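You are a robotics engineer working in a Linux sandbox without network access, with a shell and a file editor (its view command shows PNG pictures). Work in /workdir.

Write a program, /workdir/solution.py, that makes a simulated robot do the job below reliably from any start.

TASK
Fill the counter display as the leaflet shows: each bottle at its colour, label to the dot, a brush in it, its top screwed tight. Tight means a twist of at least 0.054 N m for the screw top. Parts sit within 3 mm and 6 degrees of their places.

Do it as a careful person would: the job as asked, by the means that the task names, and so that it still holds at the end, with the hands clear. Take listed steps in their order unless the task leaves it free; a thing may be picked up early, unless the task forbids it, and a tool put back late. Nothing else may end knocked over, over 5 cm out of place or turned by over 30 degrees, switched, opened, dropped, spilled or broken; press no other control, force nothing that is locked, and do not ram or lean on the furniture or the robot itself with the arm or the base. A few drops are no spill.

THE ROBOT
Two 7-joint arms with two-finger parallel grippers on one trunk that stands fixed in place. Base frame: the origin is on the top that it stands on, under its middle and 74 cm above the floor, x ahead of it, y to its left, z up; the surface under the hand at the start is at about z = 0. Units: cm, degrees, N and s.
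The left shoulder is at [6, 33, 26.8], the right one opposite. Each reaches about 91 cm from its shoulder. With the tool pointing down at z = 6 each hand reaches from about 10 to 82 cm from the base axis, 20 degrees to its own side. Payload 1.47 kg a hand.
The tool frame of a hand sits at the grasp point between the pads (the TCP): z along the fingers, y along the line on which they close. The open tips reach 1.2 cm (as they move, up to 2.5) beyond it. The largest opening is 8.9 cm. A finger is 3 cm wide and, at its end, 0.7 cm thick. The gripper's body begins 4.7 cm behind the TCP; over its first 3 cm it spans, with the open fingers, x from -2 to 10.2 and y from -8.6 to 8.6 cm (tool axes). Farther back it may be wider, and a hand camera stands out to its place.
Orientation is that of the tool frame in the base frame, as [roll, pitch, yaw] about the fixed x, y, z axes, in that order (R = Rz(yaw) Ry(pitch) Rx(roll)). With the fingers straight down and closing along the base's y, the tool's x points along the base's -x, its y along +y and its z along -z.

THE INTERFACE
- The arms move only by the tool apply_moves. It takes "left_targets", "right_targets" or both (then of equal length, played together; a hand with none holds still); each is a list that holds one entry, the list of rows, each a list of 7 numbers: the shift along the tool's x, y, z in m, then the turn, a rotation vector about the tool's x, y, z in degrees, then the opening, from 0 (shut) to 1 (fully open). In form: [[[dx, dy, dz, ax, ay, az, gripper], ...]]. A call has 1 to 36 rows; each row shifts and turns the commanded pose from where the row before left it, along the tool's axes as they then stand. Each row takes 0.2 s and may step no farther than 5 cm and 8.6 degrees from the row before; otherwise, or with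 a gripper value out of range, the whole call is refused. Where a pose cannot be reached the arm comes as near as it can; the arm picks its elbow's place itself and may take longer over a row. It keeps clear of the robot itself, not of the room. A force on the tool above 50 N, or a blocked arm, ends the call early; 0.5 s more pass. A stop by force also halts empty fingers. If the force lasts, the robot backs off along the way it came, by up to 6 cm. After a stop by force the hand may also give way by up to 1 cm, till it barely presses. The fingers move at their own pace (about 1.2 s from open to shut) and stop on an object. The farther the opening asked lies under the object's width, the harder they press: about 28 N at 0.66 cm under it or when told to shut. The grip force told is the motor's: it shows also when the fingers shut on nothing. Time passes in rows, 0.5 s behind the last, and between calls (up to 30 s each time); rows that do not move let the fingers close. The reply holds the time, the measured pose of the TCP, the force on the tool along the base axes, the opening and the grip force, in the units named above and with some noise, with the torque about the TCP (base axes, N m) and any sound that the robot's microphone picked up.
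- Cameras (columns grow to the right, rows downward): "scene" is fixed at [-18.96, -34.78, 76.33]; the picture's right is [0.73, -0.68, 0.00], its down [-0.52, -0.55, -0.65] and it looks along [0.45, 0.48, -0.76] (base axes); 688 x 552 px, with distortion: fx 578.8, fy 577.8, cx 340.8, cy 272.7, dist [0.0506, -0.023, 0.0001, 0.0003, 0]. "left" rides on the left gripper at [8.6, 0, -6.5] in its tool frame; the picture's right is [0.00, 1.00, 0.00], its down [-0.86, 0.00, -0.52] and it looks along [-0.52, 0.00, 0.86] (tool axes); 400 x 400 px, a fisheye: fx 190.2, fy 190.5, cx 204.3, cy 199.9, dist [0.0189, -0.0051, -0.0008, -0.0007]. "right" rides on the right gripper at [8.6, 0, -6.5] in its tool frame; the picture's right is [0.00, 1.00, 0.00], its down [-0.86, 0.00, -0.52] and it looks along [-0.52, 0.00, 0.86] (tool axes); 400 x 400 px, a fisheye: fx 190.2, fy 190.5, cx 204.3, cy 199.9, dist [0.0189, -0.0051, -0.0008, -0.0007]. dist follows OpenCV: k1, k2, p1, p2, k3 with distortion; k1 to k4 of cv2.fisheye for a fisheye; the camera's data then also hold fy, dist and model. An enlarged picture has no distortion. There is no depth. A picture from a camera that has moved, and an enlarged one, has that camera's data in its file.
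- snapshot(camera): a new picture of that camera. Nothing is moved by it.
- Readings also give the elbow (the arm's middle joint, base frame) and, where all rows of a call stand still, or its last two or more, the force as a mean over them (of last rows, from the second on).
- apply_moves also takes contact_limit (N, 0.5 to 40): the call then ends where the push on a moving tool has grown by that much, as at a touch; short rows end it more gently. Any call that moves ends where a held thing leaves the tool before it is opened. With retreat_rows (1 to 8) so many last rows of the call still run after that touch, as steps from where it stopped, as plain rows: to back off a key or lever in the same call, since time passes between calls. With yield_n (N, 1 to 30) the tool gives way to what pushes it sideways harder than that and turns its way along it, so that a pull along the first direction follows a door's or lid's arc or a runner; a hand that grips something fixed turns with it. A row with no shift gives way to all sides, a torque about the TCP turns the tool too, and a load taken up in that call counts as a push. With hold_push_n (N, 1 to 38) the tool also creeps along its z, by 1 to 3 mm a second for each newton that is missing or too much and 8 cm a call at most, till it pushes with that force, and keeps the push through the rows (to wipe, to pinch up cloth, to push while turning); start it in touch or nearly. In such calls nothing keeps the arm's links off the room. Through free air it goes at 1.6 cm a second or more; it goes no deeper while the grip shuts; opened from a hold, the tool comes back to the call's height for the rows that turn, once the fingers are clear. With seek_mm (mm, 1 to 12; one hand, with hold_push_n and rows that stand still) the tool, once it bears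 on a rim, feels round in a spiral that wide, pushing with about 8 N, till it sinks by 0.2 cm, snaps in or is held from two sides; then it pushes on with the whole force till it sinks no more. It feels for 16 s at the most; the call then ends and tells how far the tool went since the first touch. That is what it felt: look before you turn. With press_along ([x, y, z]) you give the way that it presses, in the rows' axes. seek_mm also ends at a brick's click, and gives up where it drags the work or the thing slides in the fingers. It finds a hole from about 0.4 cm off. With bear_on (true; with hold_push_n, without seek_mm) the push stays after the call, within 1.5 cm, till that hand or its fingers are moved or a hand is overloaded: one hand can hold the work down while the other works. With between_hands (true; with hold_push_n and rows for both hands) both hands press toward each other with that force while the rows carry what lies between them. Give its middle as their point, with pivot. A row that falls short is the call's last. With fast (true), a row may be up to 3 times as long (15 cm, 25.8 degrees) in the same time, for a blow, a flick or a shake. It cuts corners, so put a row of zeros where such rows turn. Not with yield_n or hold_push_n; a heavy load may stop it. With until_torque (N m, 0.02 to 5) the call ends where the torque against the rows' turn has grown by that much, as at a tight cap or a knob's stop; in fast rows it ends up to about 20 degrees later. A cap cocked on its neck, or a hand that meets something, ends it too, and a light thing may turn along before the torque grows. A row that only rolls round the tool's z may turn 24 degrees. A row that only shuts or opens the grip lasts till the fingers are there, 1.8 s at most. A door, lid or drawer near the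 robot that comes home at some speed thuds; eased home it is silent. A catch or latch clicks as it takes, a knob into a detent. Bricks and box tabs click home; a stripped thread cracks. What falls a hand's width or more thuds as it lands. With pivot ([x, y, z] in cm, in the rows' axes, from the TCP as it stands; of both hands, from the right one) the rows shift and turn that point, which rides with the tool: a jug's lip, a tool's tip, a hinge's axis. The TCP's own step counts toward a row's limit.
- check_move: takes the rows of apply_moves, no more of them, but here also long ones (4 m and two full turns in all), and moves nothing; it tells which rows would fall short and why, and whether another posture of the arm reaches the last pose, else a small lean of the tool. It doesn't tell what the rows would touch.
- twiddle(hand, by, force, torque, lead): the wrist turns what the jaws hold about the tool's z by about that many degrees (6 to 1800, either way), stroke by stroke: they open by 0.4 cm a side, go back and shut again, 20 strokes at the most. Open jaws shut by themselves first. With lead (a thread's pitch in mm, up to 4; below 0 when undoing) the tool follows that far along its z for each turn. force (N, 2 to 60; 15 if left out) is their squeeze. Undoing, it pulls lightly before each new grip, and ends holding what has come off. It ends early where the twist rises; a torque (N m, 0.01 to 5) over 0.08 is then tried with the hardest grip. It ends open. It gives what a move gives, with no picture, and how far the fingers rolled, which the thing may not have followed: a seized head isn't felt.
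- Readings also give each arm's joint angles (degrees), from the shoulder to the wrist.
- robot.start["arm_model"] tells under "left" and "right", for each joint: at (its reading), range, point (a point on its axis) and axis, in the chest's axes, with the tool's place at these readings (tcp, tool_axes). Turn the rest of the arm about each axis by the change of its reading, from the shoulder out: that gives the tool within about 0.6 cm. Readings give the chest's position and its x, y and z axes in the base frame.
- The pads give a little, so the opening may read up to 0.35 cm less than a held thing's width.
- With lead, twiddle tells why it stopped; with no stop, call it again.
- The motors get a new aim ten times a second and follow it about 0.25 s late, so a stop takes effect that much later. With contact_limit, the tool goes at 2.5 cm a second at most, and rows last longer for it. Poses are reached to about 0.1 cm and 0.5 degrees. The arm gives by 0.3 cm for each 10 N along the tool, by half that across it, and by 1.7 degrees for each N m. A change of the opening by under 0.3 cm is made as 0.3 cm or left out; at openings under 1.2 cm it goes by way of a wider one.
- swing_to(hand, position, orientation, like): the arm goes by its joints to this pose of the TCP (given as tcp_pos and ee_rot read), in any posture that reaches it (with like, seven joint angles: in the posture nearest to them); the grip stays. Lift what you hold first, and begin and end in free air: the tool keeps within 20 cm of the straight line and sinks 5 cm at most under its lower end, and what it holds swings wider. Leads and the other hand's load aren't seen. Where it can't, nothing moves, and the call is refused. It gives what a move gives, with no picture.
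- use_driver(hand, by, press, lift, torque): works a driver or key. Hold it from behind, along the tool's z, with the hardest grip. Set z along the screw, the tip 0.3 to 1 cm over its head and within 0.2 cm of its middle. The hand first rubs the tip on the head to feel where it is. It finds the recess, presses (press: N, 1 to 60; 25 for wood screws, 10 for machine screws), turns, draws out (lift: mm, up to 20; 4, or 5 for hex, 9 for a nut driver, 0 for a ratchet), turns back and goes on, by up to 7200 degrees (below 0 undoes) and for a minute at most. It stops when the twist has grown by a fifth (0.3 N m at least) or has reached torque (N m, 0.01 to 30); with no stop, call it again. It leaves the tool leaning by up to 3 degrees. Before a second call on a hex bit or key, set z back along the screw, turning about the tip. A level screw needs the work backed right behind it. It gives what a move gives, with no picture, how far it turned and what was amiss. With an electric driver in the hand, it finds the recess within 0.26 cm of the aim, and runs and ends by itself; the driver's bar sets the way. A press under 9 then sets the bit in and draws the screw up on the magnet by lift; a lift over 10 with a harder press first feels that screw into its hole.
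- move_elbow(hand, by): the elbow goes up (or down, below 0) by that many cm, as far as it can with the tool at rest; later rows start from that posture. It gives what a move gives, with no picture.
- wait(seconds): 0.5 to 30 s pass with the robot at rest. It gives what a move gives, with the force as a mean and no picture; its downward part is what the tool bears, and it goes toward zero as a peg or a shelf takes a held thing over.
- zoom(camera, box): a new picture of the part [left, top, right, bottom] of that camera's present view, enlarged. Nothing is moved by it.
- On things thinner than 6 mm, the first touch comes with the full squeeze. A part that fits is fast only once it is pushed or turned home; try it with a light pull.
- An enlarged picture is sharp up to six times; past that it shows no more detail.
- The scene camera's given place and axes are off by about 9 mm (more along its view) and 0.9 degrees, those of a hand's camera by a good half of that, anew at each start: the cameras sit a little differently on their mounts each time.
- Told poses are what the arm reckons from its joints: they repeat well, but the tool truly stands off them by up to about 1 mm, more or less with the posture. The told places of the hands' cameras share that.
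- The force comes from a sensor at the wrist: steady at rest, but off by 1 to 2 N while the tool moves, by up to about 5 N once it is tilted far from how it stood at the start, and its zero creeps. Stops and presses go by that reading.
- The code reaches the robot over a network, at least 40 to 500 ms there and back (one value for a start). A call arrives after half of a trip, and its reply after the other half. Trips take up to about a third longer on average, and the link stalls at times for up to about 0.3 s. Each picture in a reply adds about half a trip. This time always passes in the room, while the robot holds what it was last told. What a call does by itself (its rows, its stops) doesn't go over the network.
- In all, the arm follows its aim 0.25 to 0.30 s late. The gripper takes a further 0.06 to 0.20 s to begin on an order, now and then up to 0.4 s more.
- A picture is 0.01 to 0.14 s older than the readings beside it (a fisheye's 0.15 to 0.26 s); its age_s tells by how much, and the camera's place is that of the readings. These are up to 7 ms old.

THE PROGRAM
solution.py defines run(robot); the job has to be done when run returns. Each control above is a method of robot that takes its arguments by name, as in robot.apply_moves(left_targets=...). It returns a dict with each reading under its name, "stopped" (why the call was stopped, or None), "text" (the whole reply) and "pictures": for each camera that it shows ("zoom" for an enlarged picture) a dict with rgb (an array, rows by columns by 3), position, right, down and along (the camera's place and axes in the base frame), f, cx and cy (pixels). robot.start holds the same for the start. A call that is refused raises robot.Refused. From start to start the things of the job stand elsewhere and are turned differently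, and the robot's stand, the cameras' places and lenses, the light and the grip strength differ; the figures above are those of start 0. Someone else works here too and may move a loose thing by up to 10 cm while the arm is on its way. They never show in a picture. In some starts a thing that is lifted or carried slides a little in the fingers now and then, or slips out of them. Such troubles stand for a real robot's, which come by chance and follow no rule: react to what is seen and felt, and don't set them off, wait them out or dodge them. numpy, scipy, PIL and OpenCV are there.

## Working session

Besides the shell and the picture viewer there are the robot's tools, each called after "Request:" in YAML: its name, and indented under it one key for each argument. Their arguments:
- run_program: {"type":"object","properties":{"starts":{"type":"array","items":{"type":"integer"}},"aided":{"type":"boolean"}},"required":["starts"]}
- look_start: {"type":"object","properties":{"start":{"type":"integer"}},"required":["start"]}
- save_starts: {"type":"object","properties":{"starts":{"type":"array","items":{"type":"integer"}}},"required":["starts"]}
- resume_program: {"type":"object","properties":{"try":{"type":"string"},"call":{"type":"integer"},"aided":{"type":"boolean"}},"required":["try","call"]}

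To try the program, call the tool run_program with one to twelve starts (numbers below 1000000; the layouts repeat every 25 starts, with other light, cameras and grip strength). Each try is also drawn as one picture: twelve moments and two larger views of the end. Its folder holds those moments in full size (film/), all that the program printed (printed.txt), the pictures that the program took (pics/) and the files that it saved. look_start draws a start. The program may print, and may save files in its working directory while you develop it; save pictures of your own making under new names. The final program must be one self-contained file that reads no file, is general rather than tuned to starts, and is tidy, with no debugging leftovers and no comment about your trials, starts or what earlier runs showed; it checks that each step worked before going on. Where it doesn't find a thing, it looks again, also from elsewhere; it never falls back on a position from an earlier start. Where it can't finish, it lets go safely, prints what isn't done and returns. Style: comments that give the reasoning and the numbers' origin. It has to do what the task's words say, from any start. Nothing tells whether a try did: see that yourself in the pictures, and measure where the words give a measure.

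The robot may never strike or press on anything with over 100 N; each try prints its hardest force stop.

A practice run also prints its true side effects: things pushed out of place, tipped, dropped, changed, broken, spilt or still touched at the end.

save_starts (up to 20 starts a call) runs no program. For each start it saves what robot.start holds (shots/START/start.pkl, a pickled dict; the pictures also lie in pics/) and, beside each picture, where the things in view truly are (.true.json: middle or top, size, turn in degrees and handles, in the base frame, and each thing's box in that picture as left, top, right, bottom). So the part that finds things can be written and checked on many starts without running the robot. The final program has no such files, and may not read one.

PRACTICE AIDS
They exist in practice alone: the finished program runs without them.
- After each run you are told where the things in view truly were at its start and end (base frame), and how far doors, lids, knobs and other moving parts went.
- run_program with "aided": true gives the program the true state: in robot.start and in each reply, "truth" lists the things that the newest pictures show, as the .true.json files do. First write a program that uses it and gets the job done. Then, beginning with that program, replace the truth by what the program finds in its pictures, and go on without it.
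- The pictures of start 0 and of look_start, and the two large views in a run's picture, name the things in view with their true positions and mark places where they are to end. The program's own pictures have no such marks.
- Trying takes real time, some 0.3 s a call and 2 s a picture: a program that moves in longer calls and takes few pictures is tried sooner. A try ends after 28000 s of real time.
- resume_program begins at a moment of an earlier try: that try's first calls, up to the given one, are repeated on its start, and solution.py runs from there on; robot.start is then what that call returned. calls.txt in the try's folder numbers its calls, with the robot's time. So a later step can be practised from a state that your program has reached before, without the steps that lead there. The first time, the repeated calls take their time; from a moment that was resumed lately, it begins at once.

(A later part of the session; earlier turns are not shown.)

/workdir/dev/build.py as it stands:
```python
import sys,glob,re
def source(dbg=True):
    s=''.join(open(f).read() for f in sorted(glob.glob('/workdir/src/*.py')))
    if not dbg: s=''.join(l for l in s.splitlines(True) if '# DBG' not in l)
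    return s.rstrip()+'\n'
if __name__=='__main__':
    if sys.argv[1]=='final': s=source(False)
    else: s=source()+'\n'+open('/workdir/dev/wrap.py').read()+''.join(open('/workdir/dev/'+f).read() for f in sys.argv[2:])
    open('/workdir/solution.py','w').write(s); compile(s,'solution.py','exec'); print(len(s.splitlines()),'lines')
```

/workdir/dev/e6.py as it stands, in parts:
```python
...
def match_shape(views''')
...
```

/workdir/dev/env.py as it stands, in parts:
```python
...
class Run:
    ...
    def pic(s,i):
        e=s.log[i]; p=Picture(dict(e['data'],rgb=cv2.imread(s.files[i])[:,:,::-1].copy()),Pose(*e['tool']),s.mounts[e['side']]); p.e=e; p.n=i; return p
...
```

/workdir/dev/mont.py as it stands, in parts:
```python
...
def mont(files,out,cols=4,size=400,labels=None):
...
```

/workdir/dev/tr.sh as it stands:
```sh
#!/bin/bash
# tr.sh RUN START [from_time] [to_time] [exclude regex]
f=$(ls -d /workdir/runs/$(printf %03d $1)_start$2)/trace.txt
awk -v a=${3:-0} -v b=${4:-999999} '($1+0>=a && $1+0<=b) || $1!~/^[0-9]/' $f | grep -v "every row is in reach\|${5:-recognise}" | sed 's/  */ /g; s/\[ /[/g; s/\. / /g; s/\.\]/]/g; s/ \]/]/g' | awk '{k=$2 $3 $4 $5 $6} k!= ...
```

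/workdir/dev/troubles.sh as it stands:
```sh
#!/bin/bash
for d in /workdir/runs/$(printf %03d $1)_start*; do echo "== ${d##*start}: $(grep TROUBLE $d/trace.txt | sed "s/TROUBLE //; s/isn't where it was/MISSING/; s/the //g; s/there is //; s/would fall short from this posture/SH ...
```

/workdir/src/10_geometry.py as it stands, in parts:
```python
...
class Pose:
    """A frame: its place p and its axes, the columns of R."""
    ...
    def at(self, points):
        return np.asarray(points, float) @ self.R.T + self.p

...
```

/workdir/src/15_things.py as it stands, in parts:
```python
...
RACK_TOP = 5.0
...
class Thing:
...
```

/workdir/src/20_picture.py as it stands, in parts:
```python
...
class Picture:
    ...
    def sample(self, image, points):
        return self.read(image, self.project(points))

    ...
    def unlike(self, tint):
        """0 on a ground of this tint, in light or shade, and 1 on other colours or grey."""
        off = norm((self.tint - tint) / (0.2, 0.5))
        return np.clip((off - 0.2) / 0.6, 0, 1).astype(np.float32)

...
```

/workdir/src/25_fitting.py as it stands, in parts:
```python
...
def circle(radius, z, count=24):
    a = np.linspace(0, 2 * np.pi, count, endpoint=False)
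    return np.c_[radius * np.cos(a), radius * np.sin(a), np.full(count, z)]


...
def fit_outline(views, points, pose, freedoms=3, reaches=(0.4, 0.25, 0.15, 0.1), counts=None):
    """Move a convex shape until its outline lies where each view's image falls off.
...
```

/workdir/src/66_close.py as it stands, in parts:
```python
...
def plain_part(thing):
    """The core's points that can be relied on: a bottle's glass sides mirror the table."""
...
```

Request:
run_program:
  starts: [157,150,152,153,159,151]
  aided: true

```text
start 157: the program ran to its end; ended at 1081 s after 654 calls; force stops 0; side effects: none; picture: runs/039_start157/film.png
truly, at the start (base frame, cm): counter display middle [19.1, 8.2, 1.1], turned -88.0 degrees; bottle brush insert middle [19.7, -15.1, 3.4], turned -95.0 degrees; square bottle middle [5.2, -24.0, 2.5], turned 110.0 degrees; bottle brush insert middle [19.4, -18.6, 3.4], turned -95.0 degrees; square bottle middle [44.4, 36.7, 2.5], turned 7.0 degrees; bottle brush insert middle [19.1, -22.1, 3.4], turned -95.0 degrees; square bottle middle [19.7, 47.5, 2.5], turned -100.0 degrees; bottle brush insert middle [23.7, -15.4, 3.4], turned -95.0 degrees; square bottle middle [26.6, 55.6, 2.5], turned -54.0 degrees; bottle brush insert middle [23.4, -18.9, 3.4], turned -95.0 degrees; square bottle middle [26.9, -33.1, 2.5], turned -34.0 degrees; bottle brush insert middle [23.1, -22.4, 3.4], turned -95.0 degrees; header card middle [32.2, -12.1, 6.1], turned -87.0 degrees; screw top middle [28.3, 24.6, 1.7], turned -72.0 degrees; screw top middle [17.1, 31.0, 1.0], turned 82.0 degrees; screw top middle [37.4, 22.6, 1.7], turned -90.0 degrees
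truly, at the end (base frame, cm): counter display middle [19.1, 8.2, 1.1], turned -88.0 degrees; square bottle middle [18.7, 20.7, 3.7], turned -89.0 degrees; bottle brush insert middle [19.6, -14.9, 3.4], turned -89.0 degrees; square bottle middle [18.9, 15.6, 3.7], turned -88.0 degrees; bottle brush insert middle [7.7, -17.2, 0.5], turned -89.0 degrees; square bottle middle [19.0, 10.7, 3.7], turned -89.0 degrees; square bottle middle [19.2, 5.6, 3.7], turned -88.0 degrees; bottle brush insert middle [23.5, -15.2, 3.4], turned -85.0 degrees; square bottle middle [19.3, 0.7, 3.7], turned -89.0 degrees; bottle brush insert middle [29.5, -18.4, 1.6], turned -8.0 degrees; square bottle middle [19.4, -4.4, 3.7], turned -88.0 degrees; header card middle [32.3, -12.0, 6.1], turned -87.0 degrees; screw top middle [28.3, 24.6, 1.7], turned -72.0 degrees; screw top middle [17.2, 40.3, 0.9], turned 167.0 degrees; screw top middle [37.4, 22.6, 1.7], turned -90.0 degrees; screw top middle [26.1, 11.4, 0.9], turned 13.0 degrees
The display is filled.

start 150: the program ran to its end; ended at 833 s after 576 calls; force stops 0; side effects: none; picture: runs/039_start150/film.png
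truly, at the start (base frame, cm): counter display middle [27.3, 20.8, 1.1], turned -135.0 degrees; square bottle middle [25.1, 67.1, 2.5], turned -108.0 degrees; bottle brush insert middle [19.5, -2.2, 3.4], turned -57.0 degrees; square bottle middle [0.5, -14.2, 2.5], turned -24.0 degrees; bottle brush insert middle [21.4, -5.2, 3.4], turned -57.0 degrees; square bottle middle [38.0, 52.0, 2.5], turned -110.0 degrees; bottle brush insert middle [23.3, -8.1, 3.4], turned -57.0 degrees; square bottle middle [11.9, 56.5, 2.5], turned -119.0 degrees; bottle brush insert middle [22.9, -0.1, 3.4], turned -57.0 degrees; square bottle middle [43.8, 57.1, 2.5], turned 94.0 degrees; bottle brush insert middle [24.7, -3.0, 3.4], turned -57.0 degrees; square bottle middle [17.6, -14.8, 2.5], turned -111.0 degrees; bottle brush insert middle [26.6, -6.0, 3.4], turned -57.0 degrees; header card middle [37.8, -7.3, 6.1], turned -87.0 degrees; screw top middle [13.1, 43.3, 1.7], turned -76.0 degrees; screw top middle [21.2, 50.8, 1.0], turned 136.0 degrees
truly, at the end (base frame, cm): counter display middle [27.3, 20.8, 1.1], turned -135.0 degrees; square bottle middle [36.2, 29.6, 3.7], turned -135.0 degrees; bottle brush insert middle [39.8, 18.9, 0.5], turned -153.0 degrees; square bottle middle [32.6, 26.1, 3.7], turned -135.0 degrees; bottle brush insert middle [32.6, 9.2, 0.5], turned -23.0 degrees; square bottle middle [29.1, 22.6, 3.7], turned -135.0 degrees; bottle brush insert middle [23.3, -8.0, 3.4], turned -73.0 degrees; square bottle middle [25.5, 19.0, 3.7], turned -136.0 degrees; bottle brush insert middle [20.8, 3.3, 0.4], turned -59.0 degrees; square bottle middle [21.9, 15.6, 3.7], turned -135.0 degrees; bottle brush insert middle [22.4, 17.5, 2.6], turned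 78.0 degrees; square bottle middle [18.3, 12.0, 3.7], turned -135.0 degrees; bottle brush insert middle [18.4, 12.0, 4.5], turned -57.0 degrees; header card middle [32.9, -7.6, 3.8], turned -87.0 degrees; screw top middle [13.1, 43.3, 1.7], turned -76.0 degrees; screw top middle [17.9, 29.5, 1.7], turned 109.0 degrees
The display is filled.

start 152: the program ran to its end; ended at 860 s after 590 calls; force stops 0; side effects: none; picture: runs/039_start152/film.png
truly, at the start (base frame, cm): counter display middle [24.6, -21.0, 1.1], turned -89.0 degrees; square bottle middle [15.9, 20.7, 2.5], turned 162.0 degrees; bottle brush insert middle [14.4, -43.1, 3.4], turned -76.0 degrees; square bottle middle [7.1, -52.6, 2.5], turned -124.0 degrees; bottle brush insert middle [15.2, -46.5, 3.4], turned -76.0 degrees; square bottle middle [26.2, 15.1, 2.5], turned -7.0 degrees; bottle brush insert middle [16.0, -49.9, 3.4], turned -76.0 degrees; bottle brush insert middle [18.2, -42.1, 3.4], turned -76.0 degrees; square bottle middle [38.6, 12.0, 2.5], turned -97.0 degrees; bottle brush insert middle [19.1, -45.5, 3.4], turned -76.0 degrees; square bottle middle [27.5, -63.3, 2.5], turned -164.0 degrees; bottle brush insert middle [19.9, -48.9, 3.4], turned -76.0 degrees; header card middle [37.1, -44.3, 6.1], turned -86.0 degrees; screw top middle [19.5, 6.4, 1.0], turned 143.0 degrees; screw top middle [29.0, -0.7, 1.0], turned -50.0 degrees; screw top middle [36.8, 4.0, 1.0], turned -39.0 degrees
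truly, at the end (base frame, cm): counter display middle [24.5, -21.0, 1.1], turned -89.0 degrees; square bottle middle [24.4, -8.5, 3.7], turned -90.0 degrees; bottle brush insert middle [5.9, -23.3, 0.5], turned 123.0 degrees; square bottle middle [24.4, -13.6, 3.7], turned -89.0 degrees; bottle brush insert middle [27.3, -39.3, 0.4], turned -58.0 degrees; square bottle middle [24.5, -18.5, 3.7], turned -89.0 degrees; bottle brush insert middle [15.8, -49.8, 3.4], turned -85.0 degrees; square bottle middle [24.6, -23.6, 3.7], turned -89.0 degrees; bottle brush insert middle [16.8, -37.4, 0.4], turned -92.0 degrees; square bottle middle [24.7, -28.5, 3.7], turned -90.0 degrees; bottle brush insert middle [18.8, -45.4, 3.4], turned -87.0 degrees; square bottle middle [24.7, -33.5, 3.7], turned -89.0 degrees; bottle brush insert middle [19.6, -48.8, 3.4], turned -149.0 degrees; header card middle [36.3, -44.4, 6.9], turned -86.0 degrees; screw top middle [9.7, -17.7, 0.9], turned 97.0 degrees; screw top middle [19.5, 6.4, 1.0], turned 143.0 degrees
The display is filled.

start 153: the program ran to its end; ended at 915 s after 594 calls; force stops 0; side effects: none; picture: runs/039_start153/film.png
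truly, at the start (base frame, cm): counter display middle [23.5, -21.4, 1.1], turned 91.0 degrees; square bottle middle [6.8, 11.8, 2.5], turned -62.0 degrees; bottle brush insert middle [20.5, -41.5, 3.4], turned -90.0 degrees; square bottle middle [10.8, -45.5, 2.5], turned 82.0 degrees; bottle brush insert middle [20.5, -45.0, 3.4], turned -90.0 degrees; square bottle middle [38.3, -1.0, 2.5], turned 34.0 degrees; bottle brush insert middle [20.5, -48.5, 3.4], turned -90.0 degrees; square bottle middle [13.7, 15.0, 2.5], turned 54.0 degrees; bottle brush insert middle [24.5, -41.5, 3.4], turned -90.0 degrees; square bottle middle [27.5, 20.1, 2.5], turned 130.0 degrees; bottle brush insert middle [24.5, -45.0, 3.4], turned -90.0 degrees; square bottle middle [19.5, -62.5, 2.5], turned 165.0 degrees; bottle brush insert middle [24.5, -48.5, 3.4], turned -90.0 degrees; header card middle [36.0, -43.9, 6.1], turned -83.0 degrees; screw top middle [30.9, 4.1, 1.0], turned -94.0 degrees; screw top middle [10.5, -1.7, 1.7], turned -117.0 degrees
truly, at the end (base frame, cm): counter display middle [23.5, -21.4, 1.1], turned 91.0 degrees; square bottle middle [23.6, -33.9, 3.7], turned 91.0 degrees; bottle brush insert middle [20.5, -41.3, 3.4], turned -79.0 degrees; square bottle middle [23.6, -28.9, 3.7], turned 91.0 degrees; bottle brush insert middle [23.7, -43.5, 5.4], turned 115.0 degrees; square bottle middle [23.5, -23.9, 3.7], turned 91.0 degrees; square bottle middle [23.4, -18.9, 3.7], turned 90.0 degrees; bottle brush insert middle [12.6, -32.2, 0.4], turned -20.0 degrees; square bottle middle [23.3, -13.9, 3.7], turned 91.0 degrees; bottle brush insert middle [24.4, -44.9, 3.4], turned -91.0 degrees; header card middle [36.1, -43.9, 6.1], turned -83.0 degrees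; screw top middle [26.9, -26.0, 3.1], turned 96.0 degrees; screw top middle [10.5, -1.7, 1.7], turned -117.0 degrees; screw top middle [19.4, -12.7, 3.1], turned 27.0 degrees; screw top middle [18.6, 6.3, 1.7], turned -62.0 degrees; screw top middle [44.1, -26.0, 0.9], turned -164.0 degrees
The display is filled.

start 159: the program ran to its end; ended at 1014 s after 565 calls; force stops 0; side effects: none; picture: runs/039_start159/film.png
truly, at the start (base frame, cm): counter display middle [26.6, 13.7, 1.1], turned -175.0 degrees; square bottle middle [9.0, 47.4, 2.5], turned -142.0 degrees; bottle brush insert middle [17.9, -3.4, 3.4], turned -98.0 degrees; square bottle middle [8.8, -16.9, 2.5], turned 126.0 degrees; bottle brush insert middle [17.4, -6.9, 3.4], turned -98.0 degrees; square bottle middle [26.7, 54.5, 2.5], turned 155.0 degrees; bottle brush insert middle [16.9, -10.4, 3.4], turned -98.0 degrees; square bottle middle [16.1, 43.0, 2.5], turned -147.0 degrees; bottle brush insert middle [21.9, -4.0, 3.4], turned -98.0 degrees; square bottle middle [37.5, 58.7, 2.5], turned -118.0 degrees; bottle brush insert middle [21.4, -7.5, 3.4], turned -98.0 degrees; square bottle middle [28.9, -23.4, 2.5], turned -4.0 degrees; bottle brush insert middle [20.9, -10.9, 3.4], turned -98.0 degrees; header card middle [37.7, -7.7, 6.1], turned -109.0 degrees; screw top middle [2.5, 21.8, 1.0], turned -158.0 degrees; screw top middle [34.9, 40.0, 1.0], turned -151.0 degrees
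truly, at the end (base frame, cm): counter display middle [26.6, 13.7, 1.1], turned -175.0 degrees; square bottle middle [39.0, 14.7, 3.7], turned -175.0 degrees; bottle brush insert middle [27.0, 0.6, 0.5], turned -127.0 degrees; square bottle middle [34.1, 14.2, 3.7], turned -176.0 degrees; bottle brush insert middle [17.3, -6.5, 3.4], turned -106.0 degrees; square bottle middle [29.0, 13.8, 3.7], turned -175.0 degrees; bottle brush insert middle [16.7, -10.1, 3.4], turned -112.0 degrees; square bottle middle [24.1, 13.4, 3.7], turned -175.0 degrees; bottle brush insert middle [21.8, -3.8, 3.4], turned -109.0 degrees; square bottle middle [19.1, 13.1, 3.7], turned -176.0 degrees; bottle brush insert middle [25.4, 10.0, 2.6], turned -55.0 degrees; square bottle middle [14.1, 12.6, 3.7], turned -176.0 degrees; bottle brush insert middle [21.5, 7.7, 0.4], turned 90.0 degrees; header card middle [37.8, -7.9, 6.1], turned -109.0 degrees; screw top middle [12.0, 26.2, 0.9], turned -166.0 degrees; screw top middle [27.6, 30.7, 0.9], turned 110.0 degrees
The display is filled.

start 151: the program ran to its end; ended at 1122 s after 635 calls; force stops 0; side effects: none; picture: runs/039_start151/film.png
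truly, at the start (base frame, cm): counter display middle [21.3, -11.2, 1.1], turned -87.0 degrees; square bottle middle [19.5, 35.4, 2.5], turned 161.0 degrees; bottle brush insert middle [22.4, -32.7, 3.4], turned -112.0 degrees; square bottle middle [6.2, -50.0, 2.5], turned -22.0 degrees; bottle brush insert middle [21.1, -35.9, 3.4], turned -112.0 degrees; square bottle middle [42.1, 22.1, 2.5], turned -44.0 degrees; bottle brush insert middle [19.7, -39.1, 3.4], turned -112.0 degrees; square bottle middle [32.2, 10.1, 2.5], turned -79.0 degrees; bottle brush insert middle [26.1, -34.2, 3.4], turned -112.0 degrees; square bottle middle [24.3, 26.1, 2.5], turned 70.0 degrees; bottle brush insert middle [24.8, -37.4, 3.4], turned -112.0 degrees; square bottle middle [13.9, -47.9, 2.5], turned -60.0 degrees; bottle brush insert middle [23.4, -40.7, 3.4], turned -112.0 degrees; header card middle [34.8, -30.8, 6.1], turned -87.0 degrees; screw top middle [6.4, 6.4, 1.0], turned 139.0 degrees; screw top middle [12.1, 17.4, 1.0], turned 133.0 degrees
truly, at the end (base frame, cm): counter display middle [21.3, -11.2, 1.1], turned -87.0 degrees; square bottle middle [20.8, 1.2, 3.7], turned -88.0 degrees; bottle brush insert middle [25.5, -10.3, 2.5], turned 98.0 degrees; square bottle middle [21.0, -3.7, 3.7], turned -88.0 degrees; bottle brush insert middle [20.9, -35.9, 3.4], turned -100.0 degrees; square bottle middle [21.2, -8.7, 3.7], turned -88.0 degrees; square bottle middle [21.5, -13.7, 3.7], turned -87.0 degrees; bottle brush insert middle [31.3, -23.0, 1.5], turned 171.0 degrees; square bottle middle [21.6, -18.7, 3.7], turned -88.0 degrees; bottle brush insert middle [25.3, -16.9, 2.6], turned 10.0 degrees; square bottle middle [21.8, -23.7, 3.7], turned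 -88.0 degrees; bottle brush insert middle [23.2, -40.7, 3.4], turned -122.0 degrees; header card middle [34.9, -30.7, 6.1], turned -88.0 degrees; screw top middle [13.8, -10.6, 1.7], turned -3.0 degrees; screw top middle [12.1, 17.4, 1.0], turned 133.0 degrees; screw top middle [17.6, -0.3, 3.1], turned -129.0 degrees
The display is filled.
```

```bash
cd /workdir/dev; W=300 ./troubles.sh 39; grep -h "OTHER POST\|CRASH" ../runs/039*/trace.txt | cut -c1-200; python3 - <<'E'
import re,glob
for f in sorted(glob.glob('/workdir/runs/039*/trace.txt')):
    print(f[-18:-10])
    for l in open(f):
        if ' DROP ' in l:
            l=re.sub(r'\s+',' ',l.replace('array','').replace('np.float64','').replace("'",'')); l=re.sub(r'[(),]','',l); l=re.sub(r'(\.\d)\d',r'\1',l)
            m=re.match(r'\d+ DROP (\w+) f (\S+) from \[.*? (\S+) ?\] pic (\d+) -> (.*)',l)
            k,f_,z,p,rest=m.groups(); rest=re.sub(r'^\[.*?\]','',rest)
            print('  ',k,f_,'p'+p,rest.replace('[ ','[').replace(' ]',']'))
E
```

```text
== 150: 
== 151: 
== 152: 
== 153: 667 a brush MISSING;
== 157: 396 a bottle MISSING;911 a brush MISSING;1004 a top MISSING;
== 159: 
start150
   brush 0.9 p91  moved 0.5 tilt 20 rack [-19.2 28.2  4.7] disp [-10.8 4.0 4.7] 
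   brush 0.2 p95  moved 4.9 tilt 84 rack [-7.2  2.2 0.4] disp [16.9  11.2 0.4] 
   brush 0.8 p99  moved 10.5 tilt 84 rack [-5.5  15.3 0.5] disp [4.3 15.2 0.5] 
   brush 0.9 p102  moved 3.0 tilt 84 rack [-18.0 11.5  2.6] disp [5.8 2.1 2.6] 
   brush 0.0 p104  moved 0.2 tilt 0 rack [3.6 -2.0 3.4] disp [23.1 21.1 3.4] 
   brush 0.9 p106  moved 0.2 tilt 0 rack [-15.7 5.1 4.5] disp [12.5 3.3 4.5] 
   top 0.5 p110 None 
   top 0.8 p115 None 
   top 0.5 p119 None 
   top 0.9 p123  moved 10.3 tilt 180 rack [-30.5 14.4 1.7] disp [0.6 -9.5 1.7] 
   card 0 p127  moved 5.1 tilt 69 rack [8.6  6.1 3.8] disp [15.9  27.4 3.8] 
start151
   brush 0.7 p100  moved 4.8 tilt 80 rack [-25.3 -7.5 2.5] disp [-0.8 7.4 2.5] 
   brush 0.2 p104  moved 7.9 tilt 113 rack [-15.7 2.7 1.5] disp [12.1 12.8 1.5] 
   brush 0 p107  moved 0.1 tilt 0 rack [0.1 -2.1 3.4] disp [24.5 1.7 3.4] 
   brush 0.8 p109  moved 3.3 tilt 84 rack [-19.1 -5.2 2.6] disp [5.7 6.9 2.6] 
   brush 0 p112  moved 0.1 tilt 0 rack [3.6 -2.1 3.4] disp [27.7 0.3 3.4] 
   brush 0 p114  moved 0.1 tilt 0 rack [3.7 1.7 3.4] disp [29.4 3.8 3.4] 
   top 0.4 p118 None 
   top 0.7 p121 None 
   top 0.5 p125 None 
   top 0.6 p129  moved 5.4 tilt 180 rack [-20.6 -18.2 1.7] disp [-1.0 -4.2 1.7] 
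   card 0 p133  moved 0.1 tilt 0 rack [-9.9 8.8 6.1] disp [19.9 15.9 6.1] 
start152
   brush 0.9 p93  moved 20.5 tilt 84 rack [-24.1 -7.0 0.5] disp [2.0 -15.4 0.5] 
   brush 0.1 p97  moved 2.5 tilt 84 rack [-8.3 1.2 0.4] disp [16.2 -4.7  0.4] 
   brush 0.0 p100  moved 13.2 tilt 84 rack [-4.6 11.2 0.4] disp [18.2 5.7 0.4] 
   brush 0 p103  moved 0.1 tilt 0 rack [-0.1  1.9 3.4] disp [24.2 -2.6 3.4] 
   brush 0 p105  moved 0.1 tilt 0 rack [3.6 -1.9 3.4] disp [28.6 -5.8 3.4] 
   brush 0 p107  moved 0.0 tilt 0 rack [3.3 2.0 3.4] disp [27.6 -2.0 3.4] 
   top 0.3 p111 None 
   top 0.1 p115 None 
   top 0.7 p119  moved 9.3 tilt 90 rack [-28.9 -2.3 0.9] disp [-3.5  -11.6 0.9] 
   top 0.8 p124 None 
   card 0 p127  moved 0.9 tilt 10 rack [1.9 19.2 6.9] disp [23.4 14.7 6.9] 
start153
   brush 0 p97  moved 0.1 tilt 0 rack [-3.4 -2.1 3.4] disp [-19.9 6.3 3.4] 
   brush 0.7 p99  moved 11.2 tilt 85 rack [-12.6 -10.0 0.4] disp [-10.6 14.1 0.4] 
   brush 0.0 p101  moved 3.1 tilt 84 rack [-1.3 1.0 5.4] disp [-22.1 3.1 5.4] 
   brush 0.9 p106  moved 1.5 tilt 84 rack [-27.9 1.7 2.6] disp [4.4 2.1 2.6] 
   brush 0.3 p109  moved 9.6 tilt 84 rack [-10.1 10.8 0.5] disp [-13.4 -6.7 0.5] 
   top 0.5 p113 None 
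   top 0.9 p116  moved 3.2 tilt 90 rack [-18.8 4.2 3.1] disp [-4.6 -0.2 3.1] 
   top 0.1 p121 None 
   top 0.9 p124 None 
   card 0 p127  moved 0.1 tilt 0 rack [-0.9 13.4 6.1] disp [-22.6 -9.2 6.1] 
start157
   brush 0 p103  moved 0.1 tilt 0 rack [-3.7 -2.0 3.4] disp [23.2 3.1 3.4] 
   brush 0 p105  moved 0.1 tilt 0 rack [-3.4 1.8 3.4] disp [23.6 7.  3.4] 
   brush 0.0 p107  moved 11.6 tilt 84 rack [-1.5 -13.9 0.5] disp [25.1 -8.8 0.5] 
   brush 0.0 p110  moved 6.6 tilt 115 rack [-0.3 7.8 1.6] disp [26.8 12.9 1.6] 
   brush 0 p113  moved 0.1 tilt 0 rack [3.2 -2.5 3.4] disp [30.2 2.4 3.4] 
   top 0.3 p118 None 
   top 0.5 p122 None 
   top 0.7 p128  moved 27.6 tilt 90 rack [-59.0 -4.4 0.9] disp [-32.1 2.1 0.9] 
   card 0 p132  moved 0.1 tilt 0 rack [-6.7 10.6 6.1] disp [20.5 15.8 6.1] 
start159
   brush 0.3 p89  moved 2.8 tilt 84 rack [-8.7 6.1 0.4] disp [0.6 16.2 0.4] 
   brush 0 p92  moved 0.0 tilt 0 rack [-3.5 1.6 3.4] disp [6.2 20.2 3.4] 
   brush 0 p94  moved 0.3 tilt 0 rack [-0.2 -2.4 3.4] disp [10.9 22.6 3.4] 
   brush 0.7 p97  moved 2.6 tilt 84 rack [-17.8 3.2 2.6] disp [1.5 6.7 2.6] 
   brush 0 p100  moved 0.1 tilt 0 rack [3.2 -2.4 3.4] disp [11.6 26.0 3.4] 
   brush 0.5 p103  moved 6.8 tilt 85 rack [-15.0 -0.2 0.4] disp [5.5 8.6 0.4] 
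   top 0.6 p107 None 
   top 0.2 p111  moved 7.4 tilt 90 rack [-38.6 2.5 0.9] disp [-2.3 -13.7 0.9] 
   top 0.4 p116  moved 8.1 tilt 90 rack [-32.0 -12.2 0.9] disp [13.5 -10.5 0.9] 
   top 0.2 p121 None 
   card 0 p124  moved 0.1 tilt 0 rack [-1.8 18.0 6.1] disp [-9.4 25.5 6.1] 
```

```bash
cd /workdir/dev; X="recognise\|dots\|marks\|spots\|head pan\|plan "; for a in "154 595 700" "154 805 880" "154 1120 1175" "160 525 560" "174 1340 1440" "163 220 470"; do echo "== $a"; W=170 ./tr.sh 36 $a "$X"; done
```

```text
== 154 595 700
612 confirm brush 0.53 [0.14 -0.38 -0] 0.0 0.77
612 TROUBLE a brush isn't where it was
632 block rack 0.86 [21 -26.36 0] -80.0
632 TAKE brush 0 [18.42 -23.26 5.5] left lean 0.03 [78 25 -0 98 0 57 13]
658 confirm brush 0.87 [0.05 -0.43 -0] 0.0 0.88
664 gripped brush left 1.19 [-0.08 -0.05 0]
665 PUT home 2.3 [21.17 11.28 1.9] [55 -38 -0 162 -0 56 -31]
675 feel brush 0.0 0.0 -0.09
678 DONE brush 1 (array([-0.03, 0.05, -2.1]), -99.0, 0)
678 TAKE brush 1 [22.97 -26.01 5.5] left lean 0.03 [74 32 -0 86 0 62 -6]
699 confirm brush 0.87 [0.04 -0.43 -0] 0.0 0.88
== 154 805 880
815 confirm brush 0.51 [0.04 -0.28 -0] 0.0 0.88
815 TROUBLE a brush isn't where it was
841 block rack 0.86 [21 -26.36 0] -80.0
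841 TAKE brush 4 [22.36 -22.57 5.5] right lean 15.0 [32 -35 3 160 -0 70 -6]
863 confirm brush 0.49 [0.11 -0.3 -0] 0.0 0.77
863 TROUBLE a brush isn't where it was
880 block rack 0.87 [21 -26.36 0] -80.0
880 TAKE brush 4 [19.64 -30.15 5.5] right lean 15.0 [-15 -55 21 168 17 81 -5]
== 154 1120 1175
1133 confirm top 0.54 [0.02 0.03 0] 0.0 0.88
1133 TROUBLE a top isn't where it was
1135 found top [21.19 20.92 1.7] 1.0 (array([0.01, -0.02, 0]), -104.0, 0)
1135 TAKE top 1 [14.84 23.1 1.7] right lean 0.03 [81 26 0 103 -0 51 96]
1143 confirm top 0.86 [-0.04 -0 0] 0.0 0.88
1148 gripped top right 1.12 [0.01 -0.01 -0.02]
1151 TROUBLE a top isn't where it was
== 160 525 560
530 feel bottle 0.03
533 DONE bottle 3 (array([0.05, -0.03, 0.65]), -89.0, 0)
533 TAKE bottle 2 [36.75 40.09 1.85] left lean 0.03 [-13 -19 -0 157 -0 42 -154]
539 confirm bottle -0.0 [-0.1 -0.1 0] 0.0 0.87
539 TROUBLE a bottle isn't where it was
== 174 1340 1440
1345 feel top 0.1 0.51
1347 pressed -0.9 [0.4 1 8.9]
1353 TIGHTEN right [96 -95 -49 165 -51 104 -160] 0.0
1366 gripped top right 1.88 [-0.04 -0.05 0.03]
1397 TROUBLE a top doesn't get tight
1397 TAKE top 4 [8.77 -0.84 1.7] right lean 38.0 [63 17 2 123 21 75 -157]
1406 confirm top 0.69 [-0.02 0.04 0] 0.0 0.98
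1412 gripped top right 1.88 [0.04 -0 -0.02]
1413 PUT home 2.3 [23.26 -28.08 5.5] [11 -19 -15 149 10 84 -160]
1430 feel top 0.01 0.02
1433 pressed -0.9 [-0.7 1.2 11.3]
1439 TIGHTEN left [74 36 0 78 -0 66 139] 0.0
== 163 220 470
223 TAKE bottle 0 [12.85 40.88 1.85] left lean 16.0 [1 -77 -49 169 -37 96 43]
231 confirm bottle 0.47 [0.05 0.1 0] 8.53 0.76
231 TROUBLE a bottle isn't where it was
240 found bottle [12.84 40.88 1.85] 1.0 (array([0.06, 0.02, 0.65]), 80.0, 0)
253 TAKE bottle 4 [15.68 34.87 1.85] left lean 38.0 [-14 -14 8 157 -0 75 -3]
258 confirm bottle 0.53 [1.08 0.04 0] 0.98 0.43
264 gripped bottle left 2.79 [-0.06 0.04 -0.03]
265 PUT stand 2.3 [37 3 0] [32 6 -6 135 50 55 51]
276 set down bottle -0.01 [0.8 -0.2 0.3]
280 TAKE bottle 4 [37 3 1.85] left lean 0.03 [44 3 0 135 -0 42 104]
287 confirm bottle 0.73 [-0.06 -0.21 0] 0.62 0.88
293 gripped bottle left 2.79 [0.02 -0.02 -0.02]
294 PUT home 2.3 [23.89 -8.1 1.2] [66 4 0 130 0 45 -18]
306 feel bottle 1.01
308 pressed 0.54 [-1.3 4.3 9]
315 sought -0.42 [0.8 0.5 1]
320 DONE bottle 1 (array([0.01, -0.03, 0.65]), -85.0, 0)
327 TAKE bottle 1 [9.66 -12.65 1.85] left lean 0.03 [85 7 0 129 -0 44 74]
332 confirm bottle 0.81 [0.01 -0.03 0] 0.42 0.88
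338 gripped bottle left 2.79 [0 -0.05 -0.04]
339 TROUBLE a bottle isn't where it was
344 found bottle [9.41 -13.48 1.85] 1.0 (array([-0.01, 0.08, 0.65]), 169.0, 0)
346 TAKE bottle 1 [9.41 -13.48 1.85] left lean 0.03 [86 9 0 127 -0 44 75]
352 confirm bottle 0.81 [-0.03 0.03 0] 0.39 0.88
357 gripped bottle left 2.79 [0.03 -0.04 -0.07]
358 PUT home 2.3 [22.57 6.87 1.2] [58 -22 -0 158 -0 45 153]
369 feel bottle 0.87
371 pressed -0.32 [-1.8 2.4 6.5]
377 DONE bottle 2 (array([0.02, 0.06, 0.65]), -85.0, 0)
394 TAKE bottle 2 [14.52 27.61 1.85] right lean 16.0 [73 25 2 102 19 48 102]
412 confirm bottle 0.54 [-0.09 -0 0] 0.33 0.76
412 TROUBLE a bottle isn't where it was
418 found bottle [14.51 27.53 1.85] 1.0 (array([-0.01, 0.07, 0.65]), -159.0, 0)
445 TAKE bottle 3 [21.15 33.42 1.85] left lean 15.0 [-1 -39 3 169 0 65 -7]
450 confirm bottle 0.0 [0.2 0 0] 0.0 0.72
450 TROUBLE a bottle isn't where it was
```

```bash
cd /workdir/dev; cat pics.py mont.py | head -40; cat > g1.py <<'E'
from env import *
import env
R=Run('/workdir/runs/036_start154')
ims=[]
for i,e in enumerate(R.log):
    if e['tag']=='take' and (600<e['t']<900 or 1125<e['t']<1145):
        p=R.pic(i); pt=e['args'][0]; kind='brush' if e['t']<1000 else 'top'
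        th=Thing(kind,Pose((pt[0],pt[1],.8 if kind=='brush' else 0)),base=1 if kind=='brush' else None)
        views=[(p,p.tinted)]
        if th.base:
            wood=th.pose.at(circle(1.6,RACK_TOP-th.pose.p[2])); views=[(p,p.unlike(np.median(p.sample(p.tint,wood),axis=0)))]
        s,pose=match_shape(views,th,[0],1.0); pose,f,g=fit_outline(views,plain_part(th),pose,2)
        print(i,e['t'],e['side'],'%.2f fit %.2f growth %.2f'%(s,f,g))
        ims+=[cv2.resize(p.rgb[:,:,::-1],(200,200)),cv2.cvtColor(cv2.resize(np.uint8(views[0][1]*255),(200,200)),8)]
while len(ims)%6: ims.append(ims[0]*0)
cv2.imwrite('/workdir/view/a.png',np.vstack([np.hstack(ims[i:i+6]) for i in range(0,len(ims),6)]))
E
python3 g1.py
```

```text
from env import *
# pics.py RUN START t0 t1 [filter tag] [cols] [size]
r=Run(f'/workdir/runs/{int(sys.argv[1]):03d}_start{sys.argv[2]}'); tag=sys.argv[5] if len(sys.argv)>5 else ''
I=[i for i,e in enumerate(r.log) if float(sys.argv[3])<=e['t']<=float(sys.argv[4]) and (not tag or e['tag'] in tag.split(',') or e['up'] in tag.split(','))]
mont([r.files[i] for i in I][:30],'/workdir/view/a.png',int(sys.argv[6]) if len(sys.argv)>6 else 5,int(sys.argv[7]) if len(sys.argv)>7 else 280,['%d %d %s'%(i,r.log[i]['t'],r.log[i]['tag'] if r.log[i]['tag']!='close_up' else r.log[i]['up']) for i in I])
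import sys,glob,cv2,numpy as np
def mont(files,out,cols=4,size=400,labels=None):
    ims=[]
    for i,f in enumerate(files):
        im=cv2.imread(f) if isinstance(f,str) else f
        k=size/max(im.shape[:2]); im=cv2.resize(im,None,fx=k,fy=k,interpolation=cv2.INTER_CUBIC if k>1 else cv2.INTER_AREA)
        c=np.zeros((size,size,3),np.uint8); c[:im.shape[0],:im.shape[1]]=im[:size,:size]
        t=labels[i] if labels else (f.split('/')[-1][:-4] if isinstance(f,str) else str(i))
        cv2.putText(c,t,(4,16),0,.5,(0,255,255),1); ims.append(c)
    while len(ims)%cols: ims.append(np.zeros_like(ims[0]))
    cv2.imwrite(out,np.vstack([np.hstack(ims[i:i+cols]) for i in range(0,len(ims),cols)]))
if __name__=='__main__':
    d=sorted(glob.glob(f'/workdir/runs/{int(sys.argv[1]):03d}_*'))[0]
    fs=sorted(glob.glob(d+'/pics/*.png'),key=lambda f:int(f.split('/')[-1].split('_')[0])); fs=[f for f in fs if '/000_' not in f]
    a,b=(int(sys.argv[2]),int(sys.argv[3])) if len(sys.argv)>3 else (0,9999)
    fs=[f for f in fs if a<=int(f.split('/')[-1].split('_')[0])<=b]
    mont(fs,'/workdir/view/a.png',int(sys.argv[4]) if len(sys.argv)>4 else 4,int(sys.argv[5]) if len(sys.argv)>5 else 400)
95 612.5 right 0.51 fit 0.52 growth -0.01
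101 658.5 left 0.74 fit 1.00 growth -0.01
102 665.2 left 0.15 fit 0.25 growth 0.00
105 699.3 left 0.73 fit 1.00 growth -0.02
106 705.8 left 0.14 fit 0.00 growth 0.00
109 736.4 left 0.76 fit 1.00 growth -0.02
110 742.9 left 0.16 fit 0.00 growth 0.00
113 774.7 left 0.72 fit 0.98 growth -0.02
114 781.4 left 0.16 fit 0.00 growth 0.00
117 815.4 left 0.46 fit 0.53 growth -0.01
123 862.7 right 0.48 fit 0.52 growth -0.01
129 896.0 right 0.57 fit 0.95 growth -0.02
147 1132.6 right 0.49 fit 0.59 growth -0.03
149 1143.0 right 0.72 fit 1.00 growth -0.03
```

View /workdir/view/a.png

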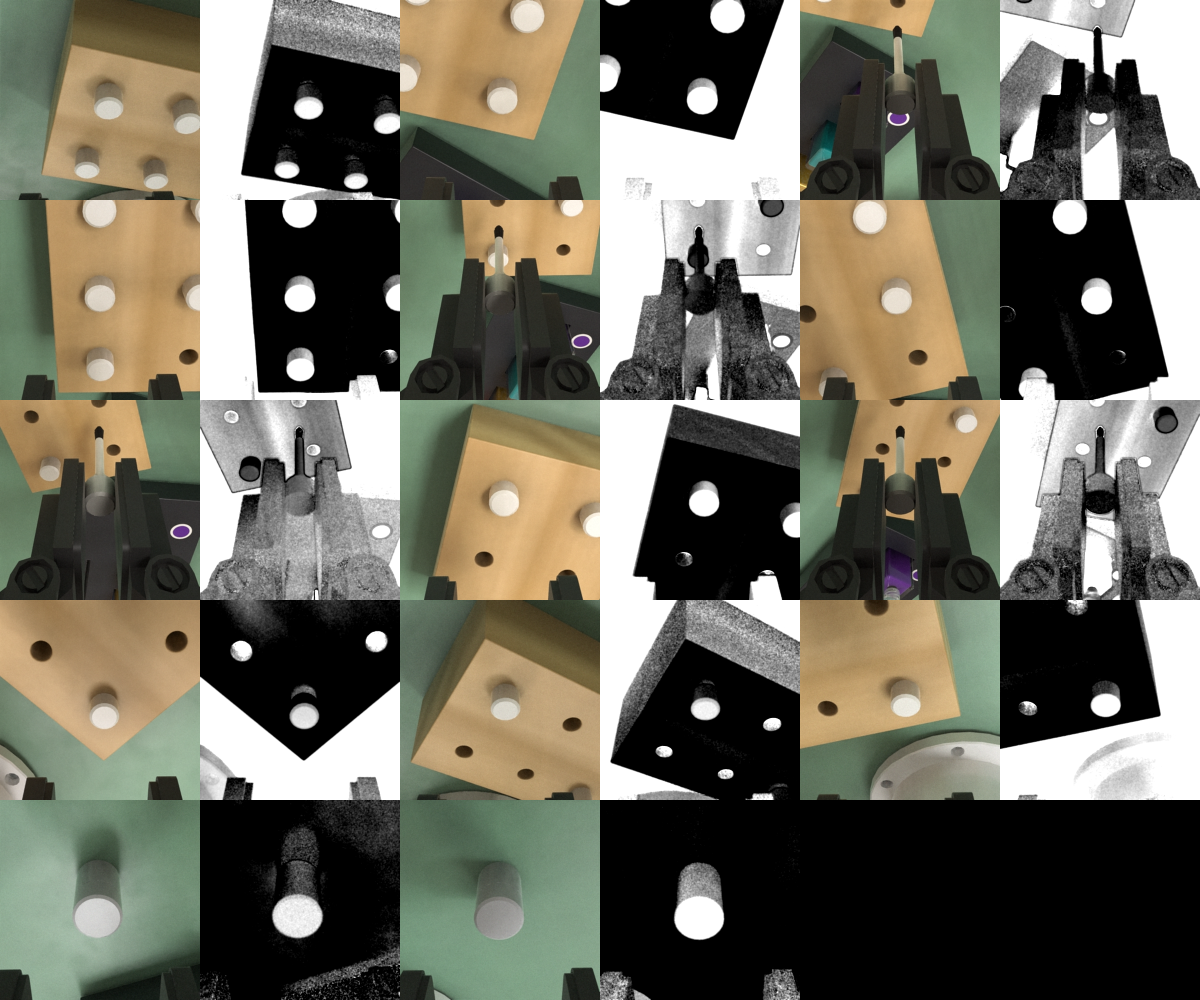

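```bash
cd /workdir/dev; cat > g2.py <<'E'
from env import *
L=[(150,102),(150,91),(151,100),(151,104),(151,109),(153,101),(153,106),(153,116),(157,110),(159,97),(159,103),(152,97)]
R={n:Run('/workdir/runs/039_start%d'%n) for n in {a for a,b in L}}
fs=[];ls=[]
for n,i in L:
    for k in (0,1): fs.append(R[n].files[i+k]); ls.append('%d %d'%(n,i+k))
mont(fs,'/workdir/view/a.png',6,240,ls)
E
python3 g2.py
```

```text
(no output)
```

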